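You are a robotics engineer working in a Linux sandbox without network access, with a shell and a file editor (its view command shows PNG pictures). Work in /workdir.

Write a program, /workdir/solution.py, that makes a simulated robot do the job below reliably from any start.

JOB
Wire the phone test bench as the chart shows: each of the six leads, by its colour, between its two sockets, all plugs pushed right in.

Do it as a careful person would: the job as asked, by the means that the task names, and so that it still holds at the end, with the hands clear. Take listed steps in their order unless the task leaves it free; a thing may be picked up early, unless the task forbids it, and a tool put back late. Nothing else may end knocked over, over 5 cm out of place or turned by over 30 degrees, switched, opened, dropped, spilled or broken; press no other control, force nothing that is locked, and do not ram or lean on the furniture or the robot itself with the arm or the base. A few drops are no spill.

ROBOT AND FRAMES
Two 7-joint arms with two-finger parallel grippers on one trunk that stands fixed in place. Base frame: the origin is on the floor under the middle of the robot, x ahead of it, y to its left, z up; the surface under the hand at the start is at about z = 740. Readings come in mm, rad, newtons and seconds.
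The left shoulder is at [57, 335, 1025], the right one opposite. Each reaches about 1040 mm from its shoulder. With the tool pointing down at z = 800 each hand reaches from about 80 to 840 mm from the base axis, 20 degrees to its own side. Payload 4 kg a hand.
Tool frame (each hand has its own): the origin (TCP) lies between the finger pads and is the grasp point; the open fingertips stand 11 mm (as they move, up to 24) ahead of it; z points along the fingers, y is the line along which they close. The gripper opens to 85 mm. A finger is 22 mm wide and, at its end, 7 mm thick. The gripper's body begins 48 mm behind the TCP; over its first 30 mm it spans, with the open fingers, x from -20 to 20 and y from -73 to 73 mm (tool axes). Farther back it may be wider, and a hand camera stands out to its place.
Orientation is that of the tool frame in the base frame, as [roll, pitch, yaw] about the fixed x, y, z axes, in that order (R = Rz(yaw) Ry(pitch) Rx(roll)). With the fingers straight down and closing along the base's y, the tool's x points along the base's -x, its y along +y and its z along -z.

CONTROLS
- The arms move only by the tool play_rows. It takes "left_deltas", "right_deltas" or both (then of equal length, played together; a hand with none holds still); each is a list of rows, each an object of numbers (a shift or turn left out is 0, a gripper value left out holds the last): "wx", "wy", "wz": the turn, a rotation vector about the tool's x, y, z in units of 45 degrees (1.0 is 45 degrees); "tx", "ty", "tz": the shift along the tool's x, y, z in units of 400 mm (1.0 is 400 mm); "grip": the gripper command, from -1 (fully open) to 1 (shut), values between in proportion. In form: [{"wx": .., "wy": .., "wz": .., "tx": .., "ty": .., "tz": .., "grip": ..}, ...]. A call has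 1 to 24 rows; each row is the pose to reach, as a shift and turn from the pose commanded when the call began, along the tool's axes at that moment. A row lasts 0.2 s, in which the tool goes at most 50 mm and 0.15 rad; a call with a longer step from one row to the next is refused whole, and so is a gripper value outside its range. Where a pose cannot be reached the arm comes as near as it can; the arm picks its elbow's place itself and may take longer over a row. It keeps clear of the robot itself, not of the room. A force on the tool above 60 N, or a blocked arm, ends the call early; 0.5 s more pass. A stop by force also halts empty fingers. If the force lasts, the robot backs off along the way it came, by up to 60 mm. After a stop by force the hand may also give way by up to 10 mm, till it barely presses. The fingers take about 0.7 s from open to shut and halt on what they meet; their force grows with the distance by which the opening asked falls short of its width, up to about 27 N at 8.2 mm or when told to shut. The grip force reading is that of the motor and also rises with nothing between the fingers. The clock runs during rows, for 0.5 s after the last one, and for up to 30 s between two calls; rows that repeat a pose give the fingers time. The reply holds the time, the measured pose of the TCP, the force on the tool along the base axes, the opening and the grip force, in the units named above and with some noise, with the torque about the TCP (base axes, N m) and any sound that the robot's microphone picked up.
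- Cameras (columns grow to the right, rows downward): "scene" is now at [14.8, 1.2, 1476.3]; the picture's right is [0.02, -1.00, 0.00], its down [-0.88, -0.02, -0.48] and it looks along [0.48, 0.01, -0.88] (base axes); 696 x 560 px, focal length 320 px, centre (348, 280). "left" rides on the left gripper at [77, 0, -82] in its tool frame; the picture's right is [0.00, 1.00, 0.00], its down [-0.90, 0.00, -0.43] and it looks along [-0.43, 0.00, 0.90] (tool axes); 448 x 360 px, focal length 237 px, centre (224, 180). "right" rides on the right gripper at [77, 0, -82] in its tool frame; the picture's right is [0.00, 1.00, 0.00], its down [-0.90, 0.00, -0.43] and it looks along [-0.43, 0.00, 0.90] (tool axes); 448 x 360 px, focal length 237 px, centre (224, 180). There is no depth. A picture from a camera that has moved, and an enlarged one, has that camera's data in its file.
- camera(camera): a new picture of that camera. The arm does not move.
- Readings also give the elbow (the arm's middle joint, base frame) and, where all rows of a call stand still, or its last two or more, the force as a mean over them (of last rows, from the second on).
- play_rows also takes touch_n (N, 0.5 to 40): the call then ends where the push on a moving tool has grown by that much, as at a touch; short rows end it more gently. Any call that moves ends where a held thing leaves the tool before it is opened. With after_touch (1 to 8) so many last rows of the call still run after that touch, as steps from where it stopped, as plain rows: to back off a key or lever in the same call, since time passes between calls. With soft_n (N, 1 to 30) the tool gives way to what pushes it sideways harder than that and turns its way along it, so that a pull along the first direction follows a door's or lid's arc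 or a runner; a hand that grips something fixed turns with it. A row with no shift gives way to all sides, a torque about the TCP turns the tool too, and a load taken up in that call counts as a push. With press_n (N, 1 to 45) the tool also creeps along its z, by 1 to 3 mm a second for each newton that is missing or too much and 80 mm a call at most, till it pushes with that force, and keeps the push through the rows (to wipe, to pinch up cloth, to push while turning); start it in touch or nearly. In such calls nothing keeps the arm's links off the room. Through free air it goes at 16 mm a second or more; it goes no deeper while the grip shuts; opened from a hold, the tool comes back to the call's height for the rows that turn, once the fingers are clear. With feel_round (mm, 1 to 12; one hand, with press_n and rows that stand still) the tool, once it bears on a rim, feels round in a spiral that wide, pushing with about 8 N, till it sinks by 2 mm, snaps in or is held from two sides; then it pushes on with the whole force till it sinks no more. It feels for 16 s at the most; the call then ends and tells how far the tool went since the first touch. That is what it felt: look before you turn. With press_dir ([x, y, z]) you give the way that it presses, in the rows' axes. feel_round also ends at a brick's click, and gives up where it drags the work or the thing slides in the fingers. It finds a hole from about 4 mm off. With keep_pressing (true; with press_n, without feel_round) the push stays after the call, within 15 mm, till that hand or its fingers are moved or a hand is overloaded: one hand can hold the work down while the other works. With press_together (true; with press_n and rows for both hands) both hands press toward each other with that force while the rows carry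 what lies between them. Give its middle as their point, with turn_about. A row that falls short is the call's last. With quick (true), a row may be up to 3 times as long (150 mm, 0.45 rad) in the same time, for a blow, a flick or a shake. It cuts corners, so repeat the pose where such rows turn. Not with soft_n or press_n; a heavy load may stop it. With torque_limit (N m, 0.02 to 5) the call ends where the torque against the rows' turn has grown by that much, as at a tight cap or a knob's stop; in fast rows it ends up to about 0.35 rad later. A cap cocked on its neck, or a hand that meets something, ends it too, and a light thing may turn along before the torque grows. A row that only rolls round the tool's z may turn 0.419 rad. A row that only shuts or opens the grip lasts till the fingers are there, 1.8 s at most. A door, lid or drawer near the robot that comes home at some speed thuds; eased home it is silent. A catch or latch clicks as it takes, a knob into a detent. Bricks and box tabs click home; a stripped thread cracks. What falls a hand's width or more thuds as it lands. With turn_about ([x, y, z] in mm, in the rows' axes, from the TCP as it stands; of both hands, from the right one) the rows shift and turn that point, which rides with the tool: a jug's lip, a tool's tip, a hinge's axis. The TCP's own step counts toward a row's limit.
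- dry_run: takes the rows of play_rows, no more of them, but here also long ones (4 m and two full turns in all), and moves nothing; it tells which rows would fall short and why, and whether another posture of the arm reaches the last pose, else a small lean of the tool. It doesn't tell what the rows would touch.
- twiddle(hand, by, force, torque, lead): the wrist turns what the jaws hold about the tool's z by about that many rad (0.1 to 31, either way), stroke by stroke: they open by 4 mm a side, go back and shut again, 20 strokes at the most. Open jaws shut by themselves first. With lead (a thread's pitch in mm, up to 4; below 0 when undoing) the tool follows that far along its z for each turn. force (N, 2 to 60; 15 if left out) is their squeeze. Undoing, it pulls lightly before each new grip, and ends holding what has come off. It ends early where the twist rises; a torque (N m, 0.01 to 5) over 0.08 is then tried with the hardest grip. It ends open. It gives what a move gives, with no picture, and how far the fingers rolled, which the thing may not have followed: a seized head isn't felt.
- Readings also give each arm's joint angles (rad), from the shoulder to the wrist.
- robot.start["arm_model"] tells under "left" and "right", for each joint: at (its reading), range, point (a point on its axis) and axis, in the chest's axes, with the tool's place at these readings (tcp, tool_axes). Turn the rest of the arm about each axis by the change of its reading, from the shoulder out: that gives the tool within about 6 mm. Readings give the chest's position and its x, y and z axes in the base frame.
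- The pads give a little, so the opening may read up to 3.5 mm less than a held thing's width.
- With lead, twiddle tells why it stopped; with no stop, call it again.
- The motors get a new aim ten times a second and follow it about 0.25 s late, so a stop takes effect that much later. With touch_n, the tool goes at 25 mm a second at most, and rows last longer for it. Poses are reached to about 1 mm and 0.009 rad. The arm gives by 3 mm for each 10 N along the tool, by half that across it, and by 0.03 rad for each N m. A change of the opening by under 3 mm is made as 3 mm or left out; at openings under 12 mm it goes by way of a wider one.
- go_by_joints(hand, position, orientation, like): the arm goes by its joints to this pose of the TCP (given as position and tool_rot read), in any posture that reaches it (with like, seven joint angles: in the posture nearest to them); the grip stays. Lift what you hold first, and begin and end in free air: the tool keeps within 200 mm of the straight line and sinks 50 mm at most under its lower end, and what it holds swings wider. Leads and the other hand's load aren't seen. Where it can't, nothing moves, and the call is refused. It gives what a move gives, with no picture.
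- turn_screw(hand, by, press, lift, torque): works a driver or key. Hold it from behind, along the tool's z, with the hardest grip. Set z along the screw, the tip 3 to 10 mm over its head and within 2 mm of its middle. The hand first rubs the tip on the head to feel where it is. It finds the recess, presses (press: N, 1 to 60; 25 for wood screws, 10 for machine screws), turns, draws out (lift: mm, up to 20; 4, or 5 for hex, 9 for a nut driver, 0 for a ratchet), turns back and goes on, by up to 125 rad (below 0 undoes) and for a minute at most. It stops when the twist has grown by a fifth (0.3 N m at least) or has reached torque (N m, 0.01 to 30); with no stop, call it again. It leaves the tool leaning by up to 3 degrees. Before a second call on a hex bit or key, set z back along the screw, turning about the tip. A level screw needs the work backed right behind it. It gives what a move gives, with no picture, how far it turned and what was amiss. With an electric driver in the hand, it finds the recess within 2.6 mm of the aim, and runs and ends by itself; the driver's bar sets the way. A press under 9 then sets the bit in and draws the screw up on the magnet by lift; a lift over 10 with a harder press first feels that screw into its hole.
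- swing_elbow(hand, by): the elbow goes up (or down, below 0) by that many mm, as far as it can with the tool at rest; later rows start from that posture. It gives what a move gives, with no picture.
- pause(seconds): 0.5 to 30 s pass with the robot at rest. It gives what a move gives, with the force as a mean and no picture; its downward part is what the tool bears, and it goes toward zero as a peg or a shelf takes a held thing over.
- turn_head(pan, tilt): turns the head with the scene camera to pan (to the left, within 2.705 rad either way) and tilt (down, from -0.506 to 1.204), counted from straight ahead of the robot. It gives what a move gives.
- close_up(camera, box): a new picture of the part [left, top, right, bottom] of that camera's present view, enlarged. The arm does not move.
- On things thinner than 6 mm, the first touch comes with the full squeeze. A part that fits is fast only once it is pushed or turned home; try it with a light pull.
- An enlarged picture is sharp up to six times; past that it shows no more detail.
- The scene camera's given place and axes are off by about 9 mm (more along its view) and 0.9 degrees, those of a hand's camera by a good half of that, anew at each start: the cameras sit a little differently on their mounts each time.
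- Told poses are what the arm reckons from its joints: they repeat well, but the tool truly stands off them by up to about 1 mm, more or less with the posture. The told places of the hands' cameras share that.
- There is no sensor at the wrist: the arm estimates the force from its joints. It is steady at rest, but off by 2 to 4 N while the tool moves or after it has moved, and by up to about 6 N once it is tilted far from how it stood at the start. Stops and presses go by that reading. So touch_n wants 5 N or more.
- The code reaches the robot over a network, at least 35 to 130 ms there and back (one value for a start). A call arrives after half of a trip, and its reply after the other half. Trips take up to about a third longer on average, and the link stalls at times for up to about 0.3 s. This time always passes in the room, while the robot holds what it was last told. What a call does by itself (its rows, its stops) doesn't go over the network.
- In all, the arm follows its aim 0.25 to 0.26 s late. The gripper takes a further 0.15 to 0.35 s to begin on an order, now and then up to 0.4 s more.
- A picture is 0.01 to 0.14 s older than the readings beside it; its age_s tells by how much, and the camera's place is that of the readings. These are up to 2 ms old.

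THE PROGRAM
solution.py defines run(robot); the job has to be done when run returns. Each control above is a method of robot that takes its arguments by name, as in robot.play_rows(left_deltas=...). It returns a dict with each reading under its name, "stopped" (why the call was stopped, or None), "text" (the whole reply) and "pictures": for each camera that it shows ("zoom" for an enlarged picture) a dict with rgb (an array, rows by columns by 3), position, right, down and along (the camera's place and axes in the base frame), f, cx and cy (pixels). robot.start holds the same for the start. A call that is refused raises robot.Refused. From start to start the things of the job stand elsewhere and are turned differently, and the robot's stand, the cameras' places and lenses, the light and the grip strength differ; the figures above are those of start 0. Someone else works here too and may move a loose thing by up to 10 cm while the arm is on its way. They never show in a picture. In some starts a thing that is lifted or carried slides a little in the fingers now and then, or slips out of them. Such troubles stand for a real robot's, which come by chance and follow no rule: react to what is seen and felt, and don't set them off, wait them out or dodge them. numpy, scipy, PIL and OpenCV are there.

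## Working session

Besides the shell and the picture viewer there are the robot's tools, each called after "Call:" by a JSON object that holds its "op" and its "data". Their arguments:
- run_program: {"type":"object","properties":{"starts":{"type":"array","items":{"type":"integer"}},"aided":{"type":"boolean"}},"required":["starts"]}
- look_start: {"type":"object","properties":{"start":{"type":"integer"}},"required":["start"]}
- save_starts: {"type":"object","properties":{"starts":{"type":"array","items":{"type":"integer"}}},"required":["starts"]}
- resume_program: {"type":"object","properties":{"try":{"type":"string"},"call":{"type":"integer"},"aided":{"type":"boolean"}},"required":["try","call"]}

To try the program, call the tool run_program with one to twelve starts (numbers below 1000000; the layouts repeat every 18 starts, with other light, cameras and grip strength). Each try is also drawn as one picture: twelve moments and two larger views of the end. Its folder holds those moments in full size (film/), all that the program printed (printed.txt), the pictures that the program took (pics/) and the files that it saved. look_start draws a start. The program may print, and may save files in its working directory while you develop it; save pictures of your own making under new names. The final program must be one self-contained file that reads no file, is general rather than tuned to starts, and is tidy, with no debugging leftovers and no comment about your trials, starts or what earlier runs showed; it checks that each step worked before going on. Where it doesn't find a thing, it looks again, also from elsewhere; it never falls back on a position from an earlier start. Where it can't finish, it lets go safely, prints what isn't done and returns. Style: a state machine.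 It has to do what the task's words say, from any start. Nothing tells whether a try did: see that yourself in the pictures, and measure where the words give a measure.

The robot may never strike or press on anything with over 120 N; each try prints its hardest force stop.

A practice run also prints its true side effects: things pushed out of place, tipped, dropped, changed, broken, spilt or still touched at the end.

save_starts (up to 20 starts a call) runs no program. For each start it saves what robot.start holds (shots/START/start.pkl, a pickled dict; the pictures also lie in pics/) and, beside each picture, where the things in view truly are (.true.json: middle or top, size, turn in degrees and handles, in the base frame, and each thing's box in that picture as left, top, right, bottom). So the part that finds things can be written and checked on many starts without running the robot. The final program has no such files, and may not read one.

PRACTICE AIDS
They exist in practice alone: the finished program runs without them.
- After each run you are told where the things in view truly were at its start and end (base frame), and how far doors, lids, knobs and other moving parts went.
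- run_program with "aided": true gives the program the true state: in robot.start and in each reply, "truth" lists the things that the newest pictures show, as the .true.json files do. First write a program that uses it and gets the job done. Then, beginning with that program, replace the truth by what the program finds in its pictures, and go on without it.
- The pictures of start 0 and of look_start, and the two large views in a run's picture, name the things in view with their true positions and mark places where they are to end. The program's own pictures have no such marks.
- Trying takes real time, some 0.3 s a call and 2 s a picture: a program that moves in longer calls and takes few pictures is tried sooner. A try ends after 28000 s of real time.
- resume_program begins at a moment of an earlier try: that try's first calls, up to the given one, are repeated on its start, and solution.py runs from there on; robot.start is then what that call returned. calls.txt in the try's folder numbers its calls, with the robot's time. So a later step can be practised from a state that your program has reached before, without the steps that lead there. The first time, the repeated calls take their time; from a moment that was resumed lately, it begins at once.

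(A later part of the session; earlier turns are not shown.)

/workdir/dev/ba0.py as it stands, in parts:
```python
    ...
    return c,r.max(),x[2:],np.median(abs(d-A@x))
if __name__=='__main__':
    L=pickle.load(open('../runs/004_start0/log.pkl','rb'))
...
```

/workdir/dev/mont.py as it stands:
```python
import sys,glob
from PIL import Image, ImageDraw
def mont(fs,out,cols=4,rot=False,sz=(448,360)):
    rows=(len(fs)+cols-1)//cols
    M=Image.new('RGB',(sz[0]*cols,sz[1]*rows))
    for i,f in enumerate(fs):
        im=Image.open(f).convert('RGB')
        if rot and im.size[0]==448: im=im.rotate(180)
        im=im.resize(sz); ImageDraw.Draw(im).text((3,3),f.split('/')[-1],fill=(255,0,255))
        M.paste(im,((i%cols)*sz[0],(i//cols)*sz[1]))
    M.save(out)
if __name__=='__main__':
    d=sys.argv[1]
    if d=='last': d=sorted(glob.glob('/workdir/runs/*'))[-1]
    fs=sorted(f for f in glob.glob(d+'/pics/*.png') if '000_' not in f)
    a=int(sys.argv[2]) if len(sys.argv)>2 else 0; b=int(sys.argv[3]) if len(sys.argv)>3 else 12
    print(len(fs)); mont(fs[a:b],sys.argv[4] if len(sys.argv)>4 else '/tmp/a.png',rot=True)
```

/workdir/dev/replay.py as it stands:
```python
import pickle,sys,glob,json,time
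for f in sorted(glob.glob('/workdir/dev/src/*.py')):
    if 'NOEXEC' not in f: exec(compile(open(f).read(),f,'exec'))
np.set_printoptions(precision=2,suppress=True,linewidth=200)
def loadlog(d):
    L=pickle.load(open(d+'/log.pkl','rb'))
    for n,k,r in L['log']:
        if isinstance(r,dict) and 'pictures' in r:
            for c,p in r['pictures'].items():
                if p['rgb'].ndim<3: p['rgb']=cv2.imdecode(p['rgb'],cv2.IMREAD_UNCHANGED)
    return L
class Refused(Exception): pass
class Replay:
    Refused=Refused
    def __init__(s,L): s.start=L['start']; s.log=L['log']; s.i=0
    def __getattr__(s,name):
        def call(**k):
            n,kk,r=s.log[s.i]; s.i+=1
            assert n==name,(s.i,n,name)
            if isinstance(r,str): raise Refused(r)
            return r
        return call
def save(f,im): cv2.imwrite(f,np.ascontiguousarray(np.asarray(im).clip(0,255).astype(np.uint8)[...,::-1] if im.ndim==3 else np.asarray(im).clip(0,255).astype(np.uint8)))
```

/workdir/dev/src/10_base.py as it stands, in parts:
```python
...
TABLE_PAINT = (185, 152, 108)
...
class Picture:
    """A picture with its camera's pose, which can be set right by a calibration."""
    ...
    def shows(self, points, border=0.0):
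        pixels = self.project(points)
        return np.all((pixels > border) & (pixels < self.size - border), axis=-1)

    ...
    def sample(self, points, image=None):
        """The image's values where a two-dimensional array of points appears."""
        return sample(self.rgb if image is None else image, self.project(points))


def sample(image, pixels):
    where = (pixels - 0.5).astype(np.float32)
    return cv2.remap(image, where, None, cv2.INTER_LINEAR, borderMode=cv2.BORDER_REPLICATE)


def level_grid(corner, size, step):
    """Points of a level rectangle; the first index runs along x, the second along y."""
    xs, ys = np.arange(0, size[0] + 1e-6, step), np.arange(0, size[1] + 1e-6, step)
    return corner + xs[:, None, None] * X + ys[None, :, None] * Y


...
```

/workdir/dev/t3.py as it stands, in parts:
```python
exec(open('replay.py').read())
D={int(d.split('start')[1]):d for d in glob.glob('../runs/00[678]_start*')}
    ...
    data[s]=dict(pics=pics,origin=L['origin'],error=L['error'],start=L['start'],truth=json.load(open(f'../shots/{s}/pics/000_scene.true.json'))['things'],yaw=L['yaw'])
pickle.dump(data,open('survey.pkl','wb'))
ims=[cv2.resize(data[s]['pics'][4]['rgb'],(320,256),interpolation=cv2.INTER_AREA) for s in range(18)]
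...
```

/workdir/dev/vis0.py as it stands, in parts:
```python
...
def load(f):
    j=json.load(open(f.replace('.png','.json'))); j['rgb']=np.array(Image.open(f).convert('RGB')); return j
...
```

View /tmp/a.png

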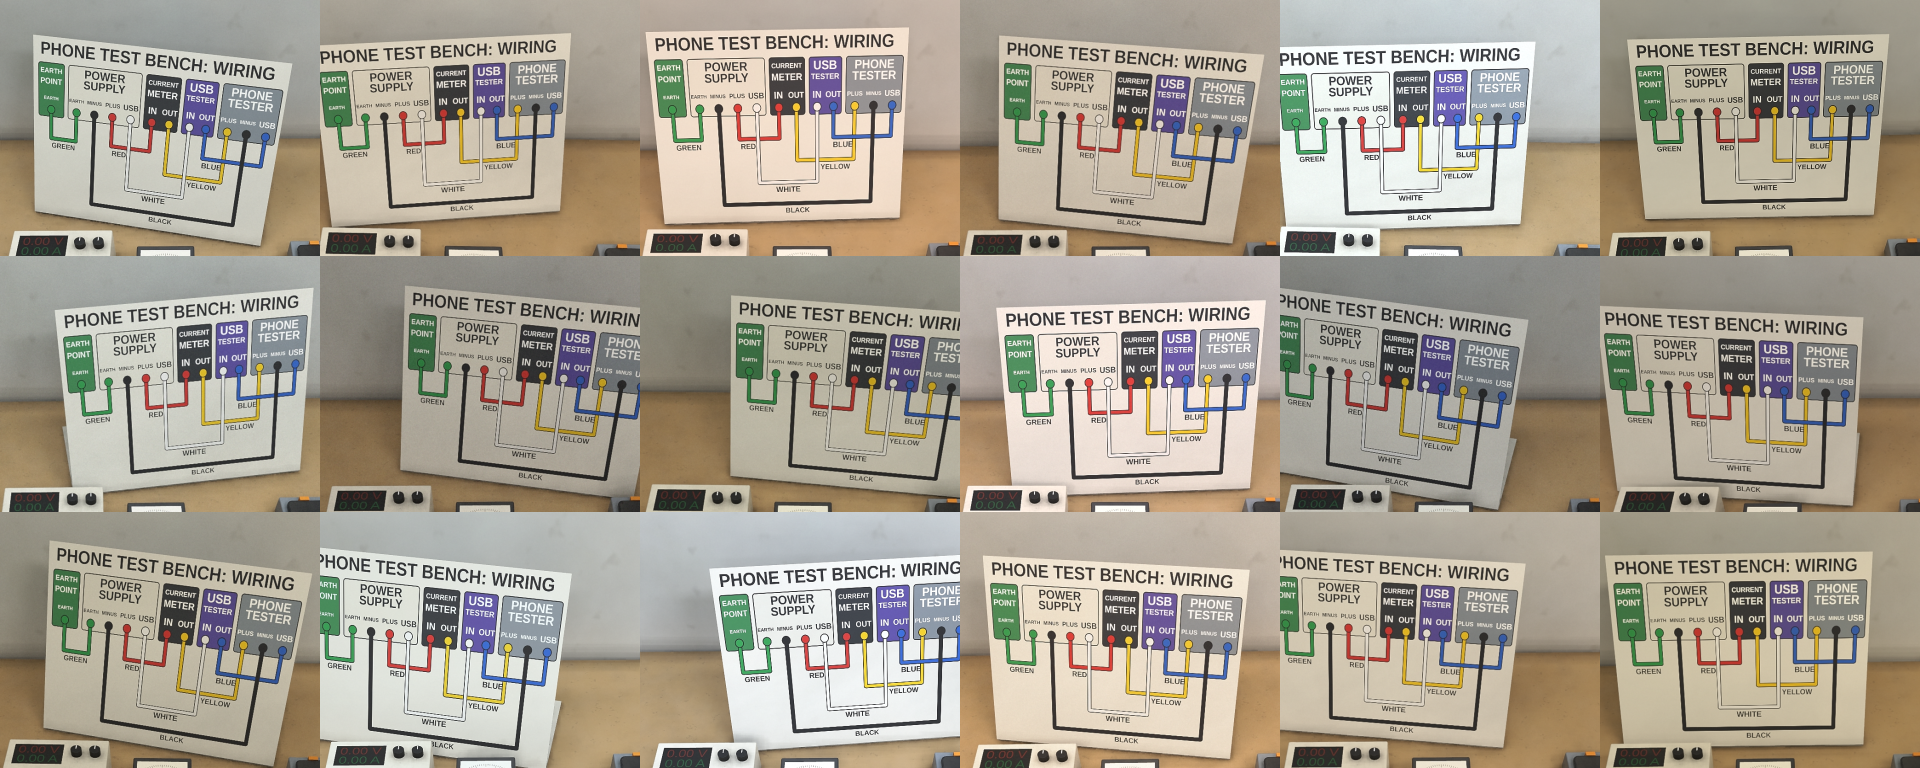

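View /tmp/b.png

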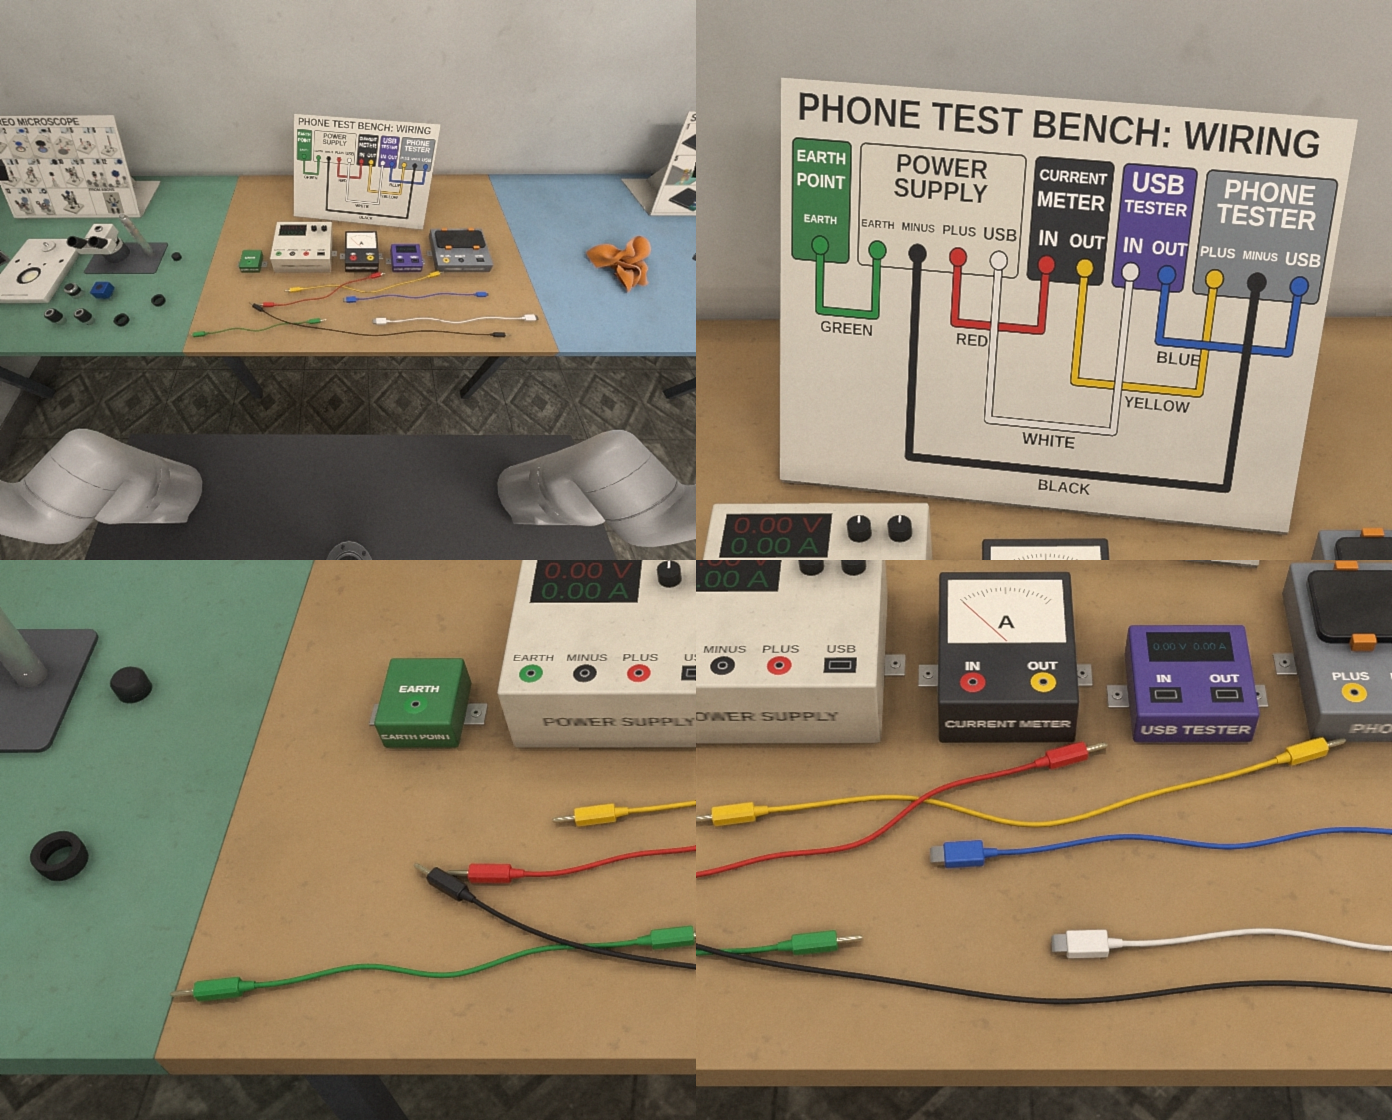

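```bash
cd /workdir/dev; cat > t4.py <<'E'
exec(open('replay.py').read())
data=pickle.load(open('survey.pkl','rb'))
def plan(s):
    d=data[s]; G=level_grid(d['origin']+(-270,-560,4),(400,1120),1.0); out=np.zeros(G.shape,np.uint8)
    for i in (1,3,2):
        P=Picture(d['pics'][i],d['error']['scene']); m=P.shows(G,3); out[m]=P.sample(G)[m]
    return out
if __name__=='__main__':
    ims=[plan(s)[::-1,::-1][100:] for s in range(18)]
    for i,im in enumerate(ims):
        ims[i]=cv2.putText(np.ascontiguousarray(im),str(i),(5,25),0,0.8,(255,0,255),2)
    save('/tmp/a.png',np.vstack([np.hstack(ims[i*2:i*2+2]) for i in range(5)]))
    save('/tmp/b.png',np.vstack([np.hstack(ims[i*2:i*2+2]) for i in range(5,9)]))
E
python3 t4.py
```

```text
(no output)
```

View /tmp/a.png

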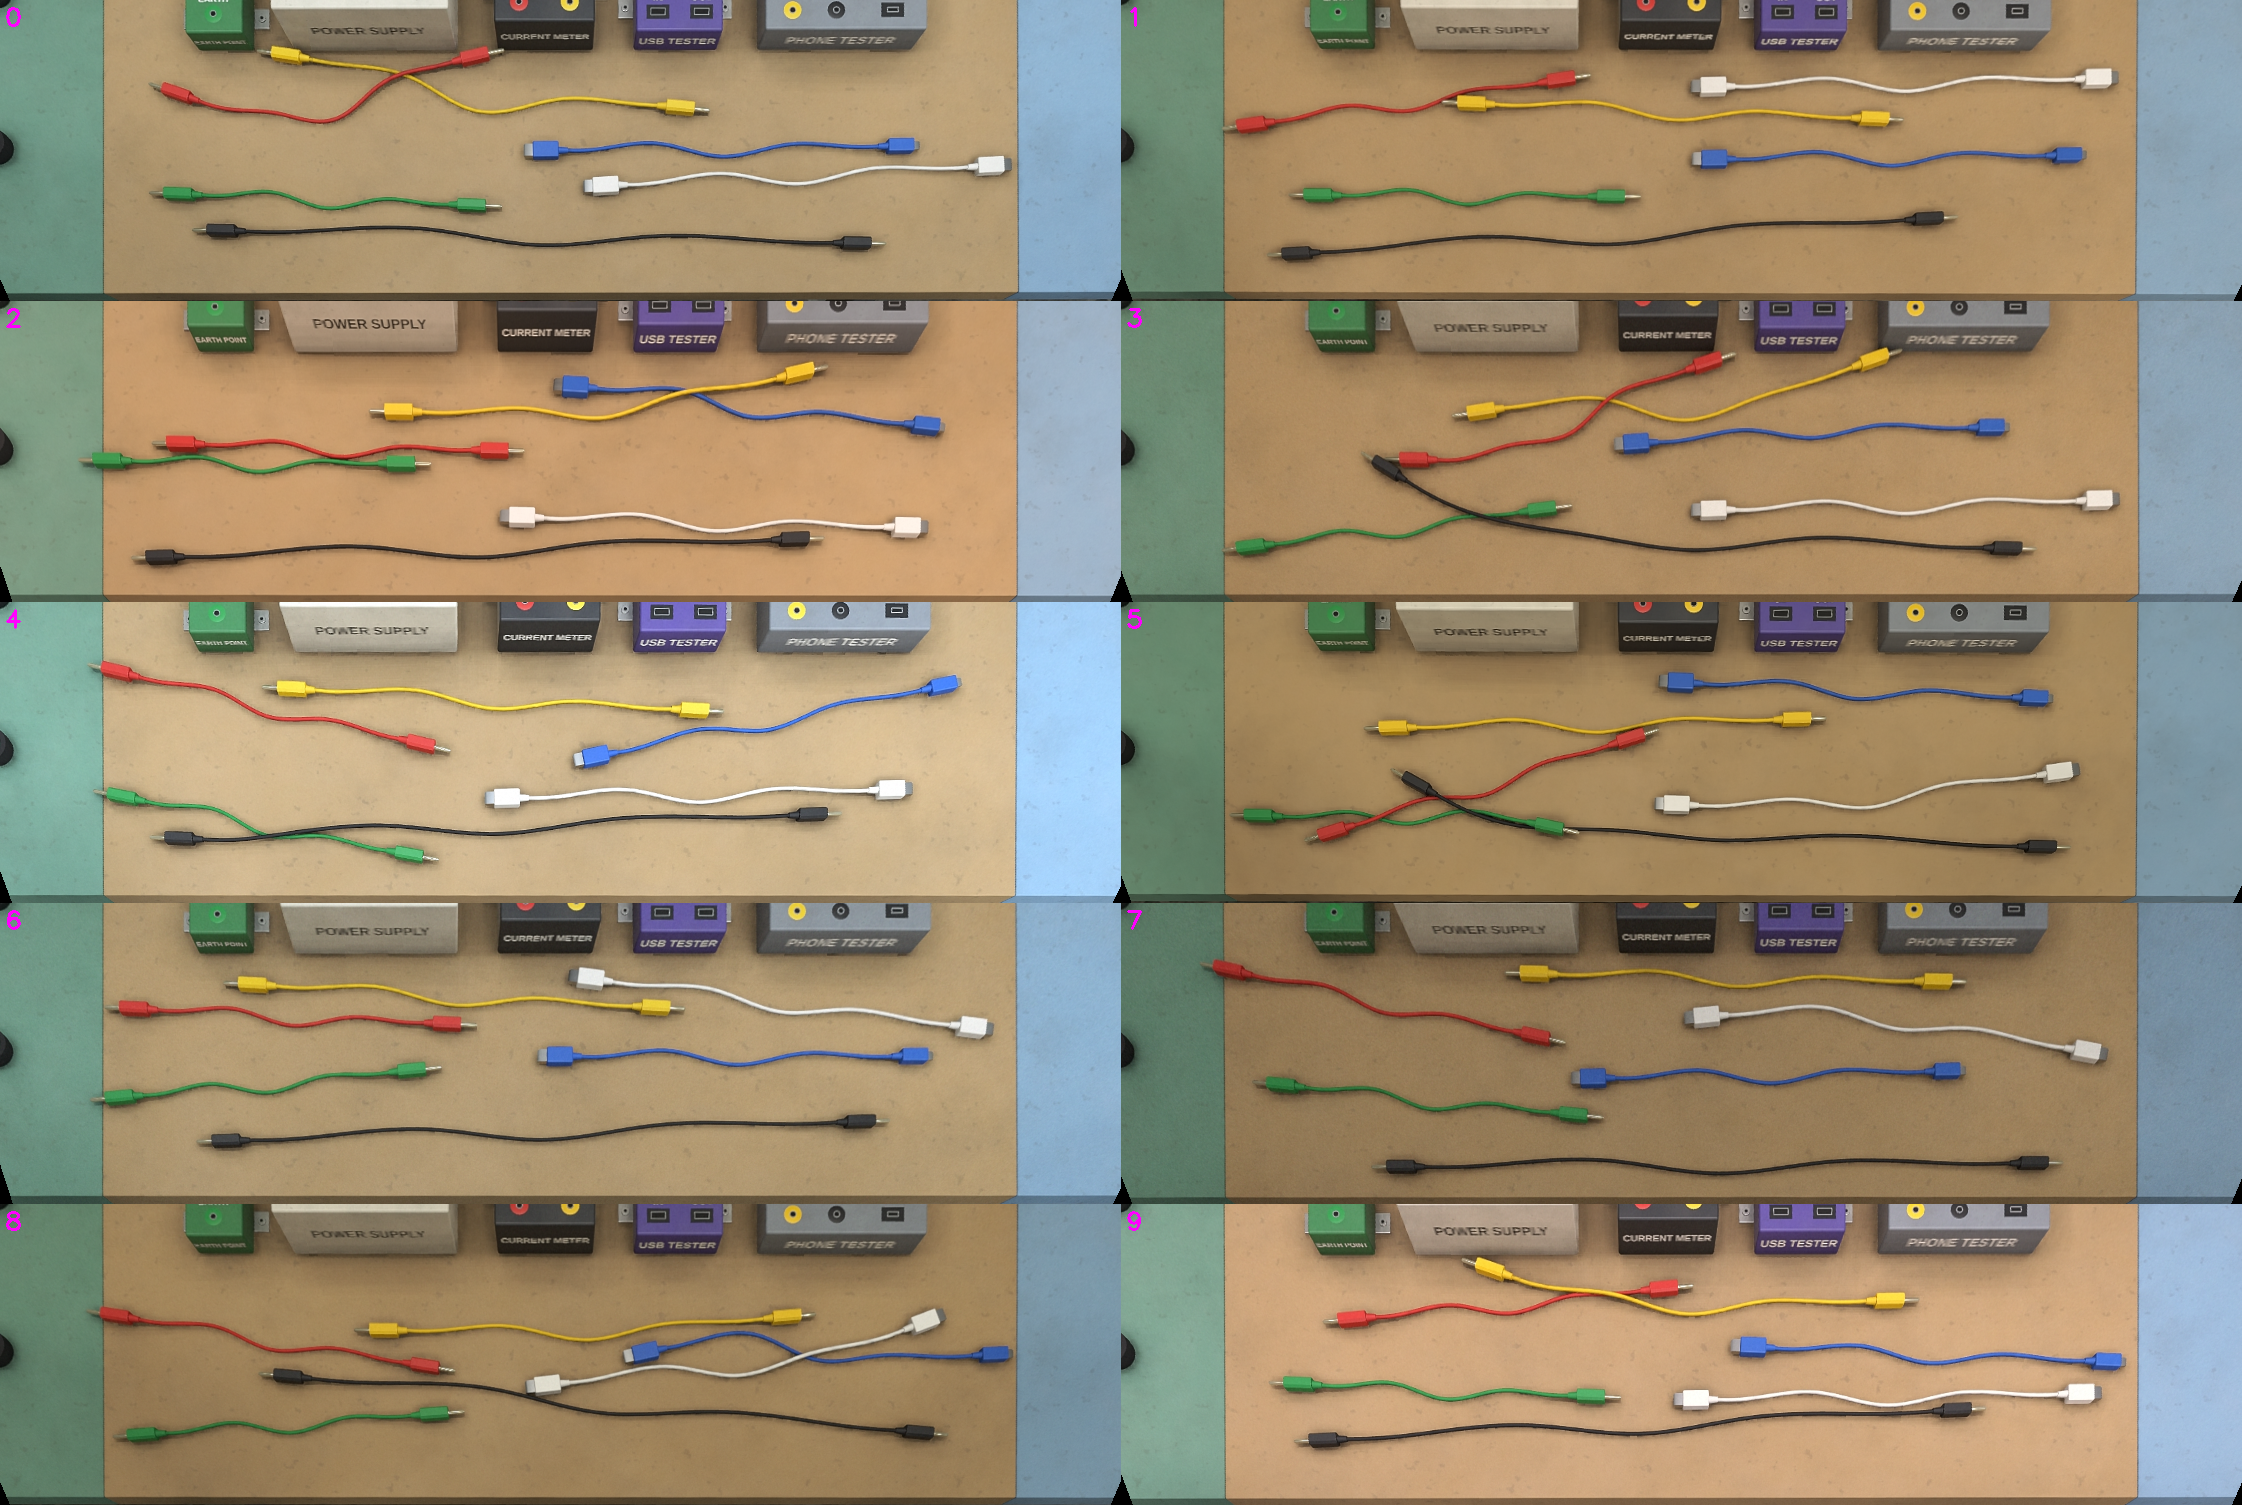

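View /tmp/b.png

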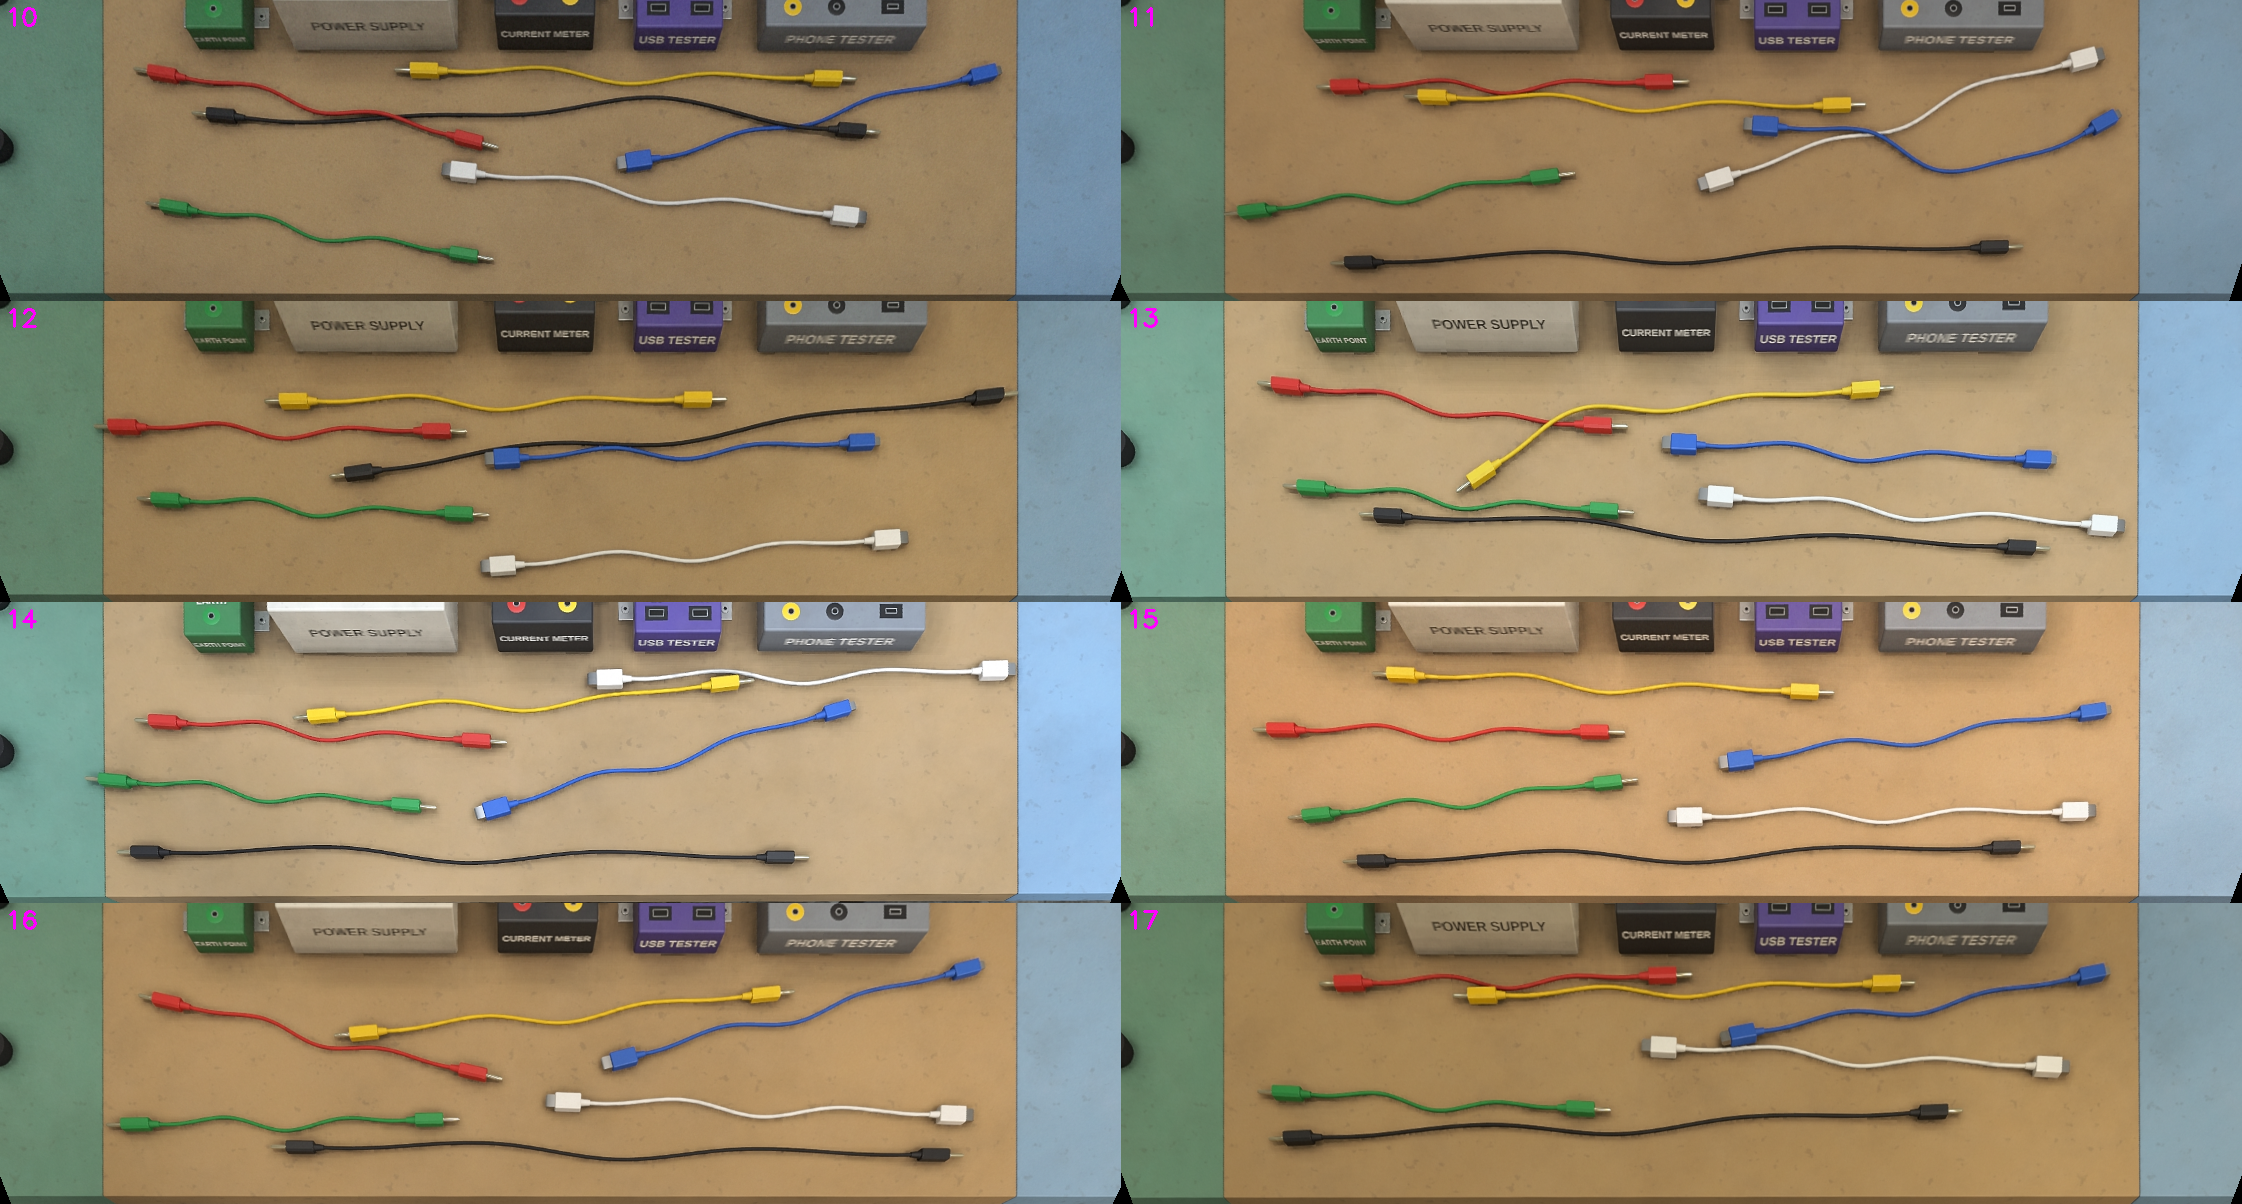

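```bash
cd /workdir/dev; cat > t5.py <<'E'
exec(open('t4.py').read().split("if __name__")[0])
import collections
S=collections.defaultdict(list)
for s in range(18):
    im=plan(s).astype(np.float32); d=data[s]; o=d['origin']+(-270,-560,0)
    wood=np.median(im[20:230,120:1000].reshape(-1,3),0); S['wood'].append(wood)
    n=im/wood*TABLE_PAINT
    for t in d['truth']:
        if 'plug' in t['name']:
            a=np.array([-np.sin(np.radians(t['yaw'])),np.cos(np.radians(t['yaw'])),0]); c=np.array(t['centre'])-2*a-o
            i,j=int(c[0]+2),int(c[1]); S[t['name']].append(np.median(n[i-3:i+4,j-6:j+7].reshape(-1,3),0))
    y=n[20:250,100:1000].reshape(-1,3); y=y[(y[:,2]<0.45*y[:,1])&(y[:,1]>0.6*y[:,0])&(y[:,0]>150)]; S['yellow'].append(np.median(y,0))
    S['gtable'].append(np.median(n[50:200,1030:1080].reshape(-1,3),0)); S['btable'].append(np.median(n[50:200,20:90].reshape(-1,3),0))
    S['supply front'].append(np.median(n[254:262,700:800].reshape(-1,3),0));S['supply top'].append(np.median(n[310:325,700:800].reshape(-1,3),0))
    S['earth'].append(np.median(n[275:300,875:915].reshape(-1,3),0));S['tester'].append(np.median(n[275:300,410:480].reshape(-1,3),0));S['meter'].append(np.median(n[280:300,540:610].reshape(-1,3),0));S['phone'].append(np.median(n[275:300,230:350].reshape(-1,3),0))
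    S['shadow'].append(np.median(n[247:251,540:610].reshape(-1,3),0))
for k,v in S.items():
    v=np.array(v); l=np.log(v+5); f=np.column_stack([l[:,0]-l[:,1],l[:,2]-l[:,1],l.mean(1)])
    print(f'{k:14s}',np.median(v,0),np.median(f,0),f.min(0),f.max(0))
E
python3 t5.py
```

```text
wood           [174.  141.5  97.5] [ 0.19 -0.34  4.93] [ 0.13 -0.42  4.79] [ 0.24 -0.23  5.19]
black plug     [63.09 62.04 60.69] [ 0.02 -0.02  4.2 ] [-0.   -0.05  4.03] [ 0.04 -0.    4.39]
green plug     [ 68.23 157.43  86.05] [-0.8  -0.58  4.63] [-0.88 -0.63  4.47] [-0.6  -0.48  4.78]
white plug     [251.65 244.92 236.52] [ 0.02 -0.04  5.52] [-0.02 -0.1   5.37] [ 0.07 -0.02  5.59]
red plug       [211.28  68.06  61.65] [ 1.08 -0.1   4.62] [ 0.96 -0.14  4.49] [ 1.2  -0.06  4.76]
blue plug      [ 69.32 112.32 199.31] [-0.46  0.57  4.8 ] [-0.52  0.48  4.72] [-0.35  0.64  4.88]
yellow         [226.41 186.18  53.51] [ 0.2  -1.19  4.92] [ 0.16 -1.28  4.88] [ 0.21 -1.03  4.98]
gtable         [115.56 152.   127.97] [-0.25 -0.16  4.92] [-0.28 -0.18  4.86] [-0.23 -0.15  4.94]
btable         [148.39 177.03 196.74] [-0.17  0.12  5.18] [-0.2   0.07  5.15] [-0.16  0.14  5.25]
supply front   [142.29 126.16 104.71] [ 0.11 -0.18  4.85] [ 0.1  -0.24  4.69] [ 0.15 -0.16  4.98]
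supply top     [232.58 222.57 202.69] [ 0.04 -0.09  5.41] [ 0.03 -0.12  5.27] [ 0.19 -0.06  5.46]
earth          [ 78.2  136.55  85.81] [-0.53 -0.44  4.63] [-0.56 -0.46  4.59] [-0.51 -0.42  4.68]
tester         [104.66  89.12 152.87] [0.15 0.53 4.77] [0.13 0.48 4.73] [0.16 0.56 4.81]
meter          [76.3  74.01 72.67] [ 0.03 -0.02  4.37] [ 0.01 -0.1   3.96] [0.08 0.   4.46]
phone          [146.98 148.8  149.38] [-0.01  0.01  5.03] [-0.03 -0.02  4.97] [-0.01  0.03  5.07]
shadow         [100.    81.1   57.64] [ 0.2  -0.31  4.41] [ 0.18 -0.33  4.21] [ 0.22 -0.28  4.49]
```

```bash
cd /workdir/dev; python3 - <<'E'
import glob
from mont import mont
fs=sorted(f for f in glob.glob('../runs/005_start0/pics/*.png') if '000_' not in f)
print([f.split('/')[-1] for f in fs])
E
python3 mont.py ../runs/005_start0 0 28 /tmp/a.png
```

```text
['005_right.png', '010_zoom.png', '012_zoom.png', '015_zoom.png', '017_zoom.png', '019_zoom.png', '023_right.png', '024_zoom.png', '025_zoom.png', '035_zoom.png', '038_zoom.png', '040_right.png', '044_zoom.png', '048_left.png', '053_zoom.png', '055_zoom.png', '058_zoom.png', '059_zoom.png', '062_zoom.png', '065_left.png', '066_zoom.png', '067_zoom.png', '081_zoom.png', '084_zoom.png', '086_left.png', '090_zoom.png']
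26
```

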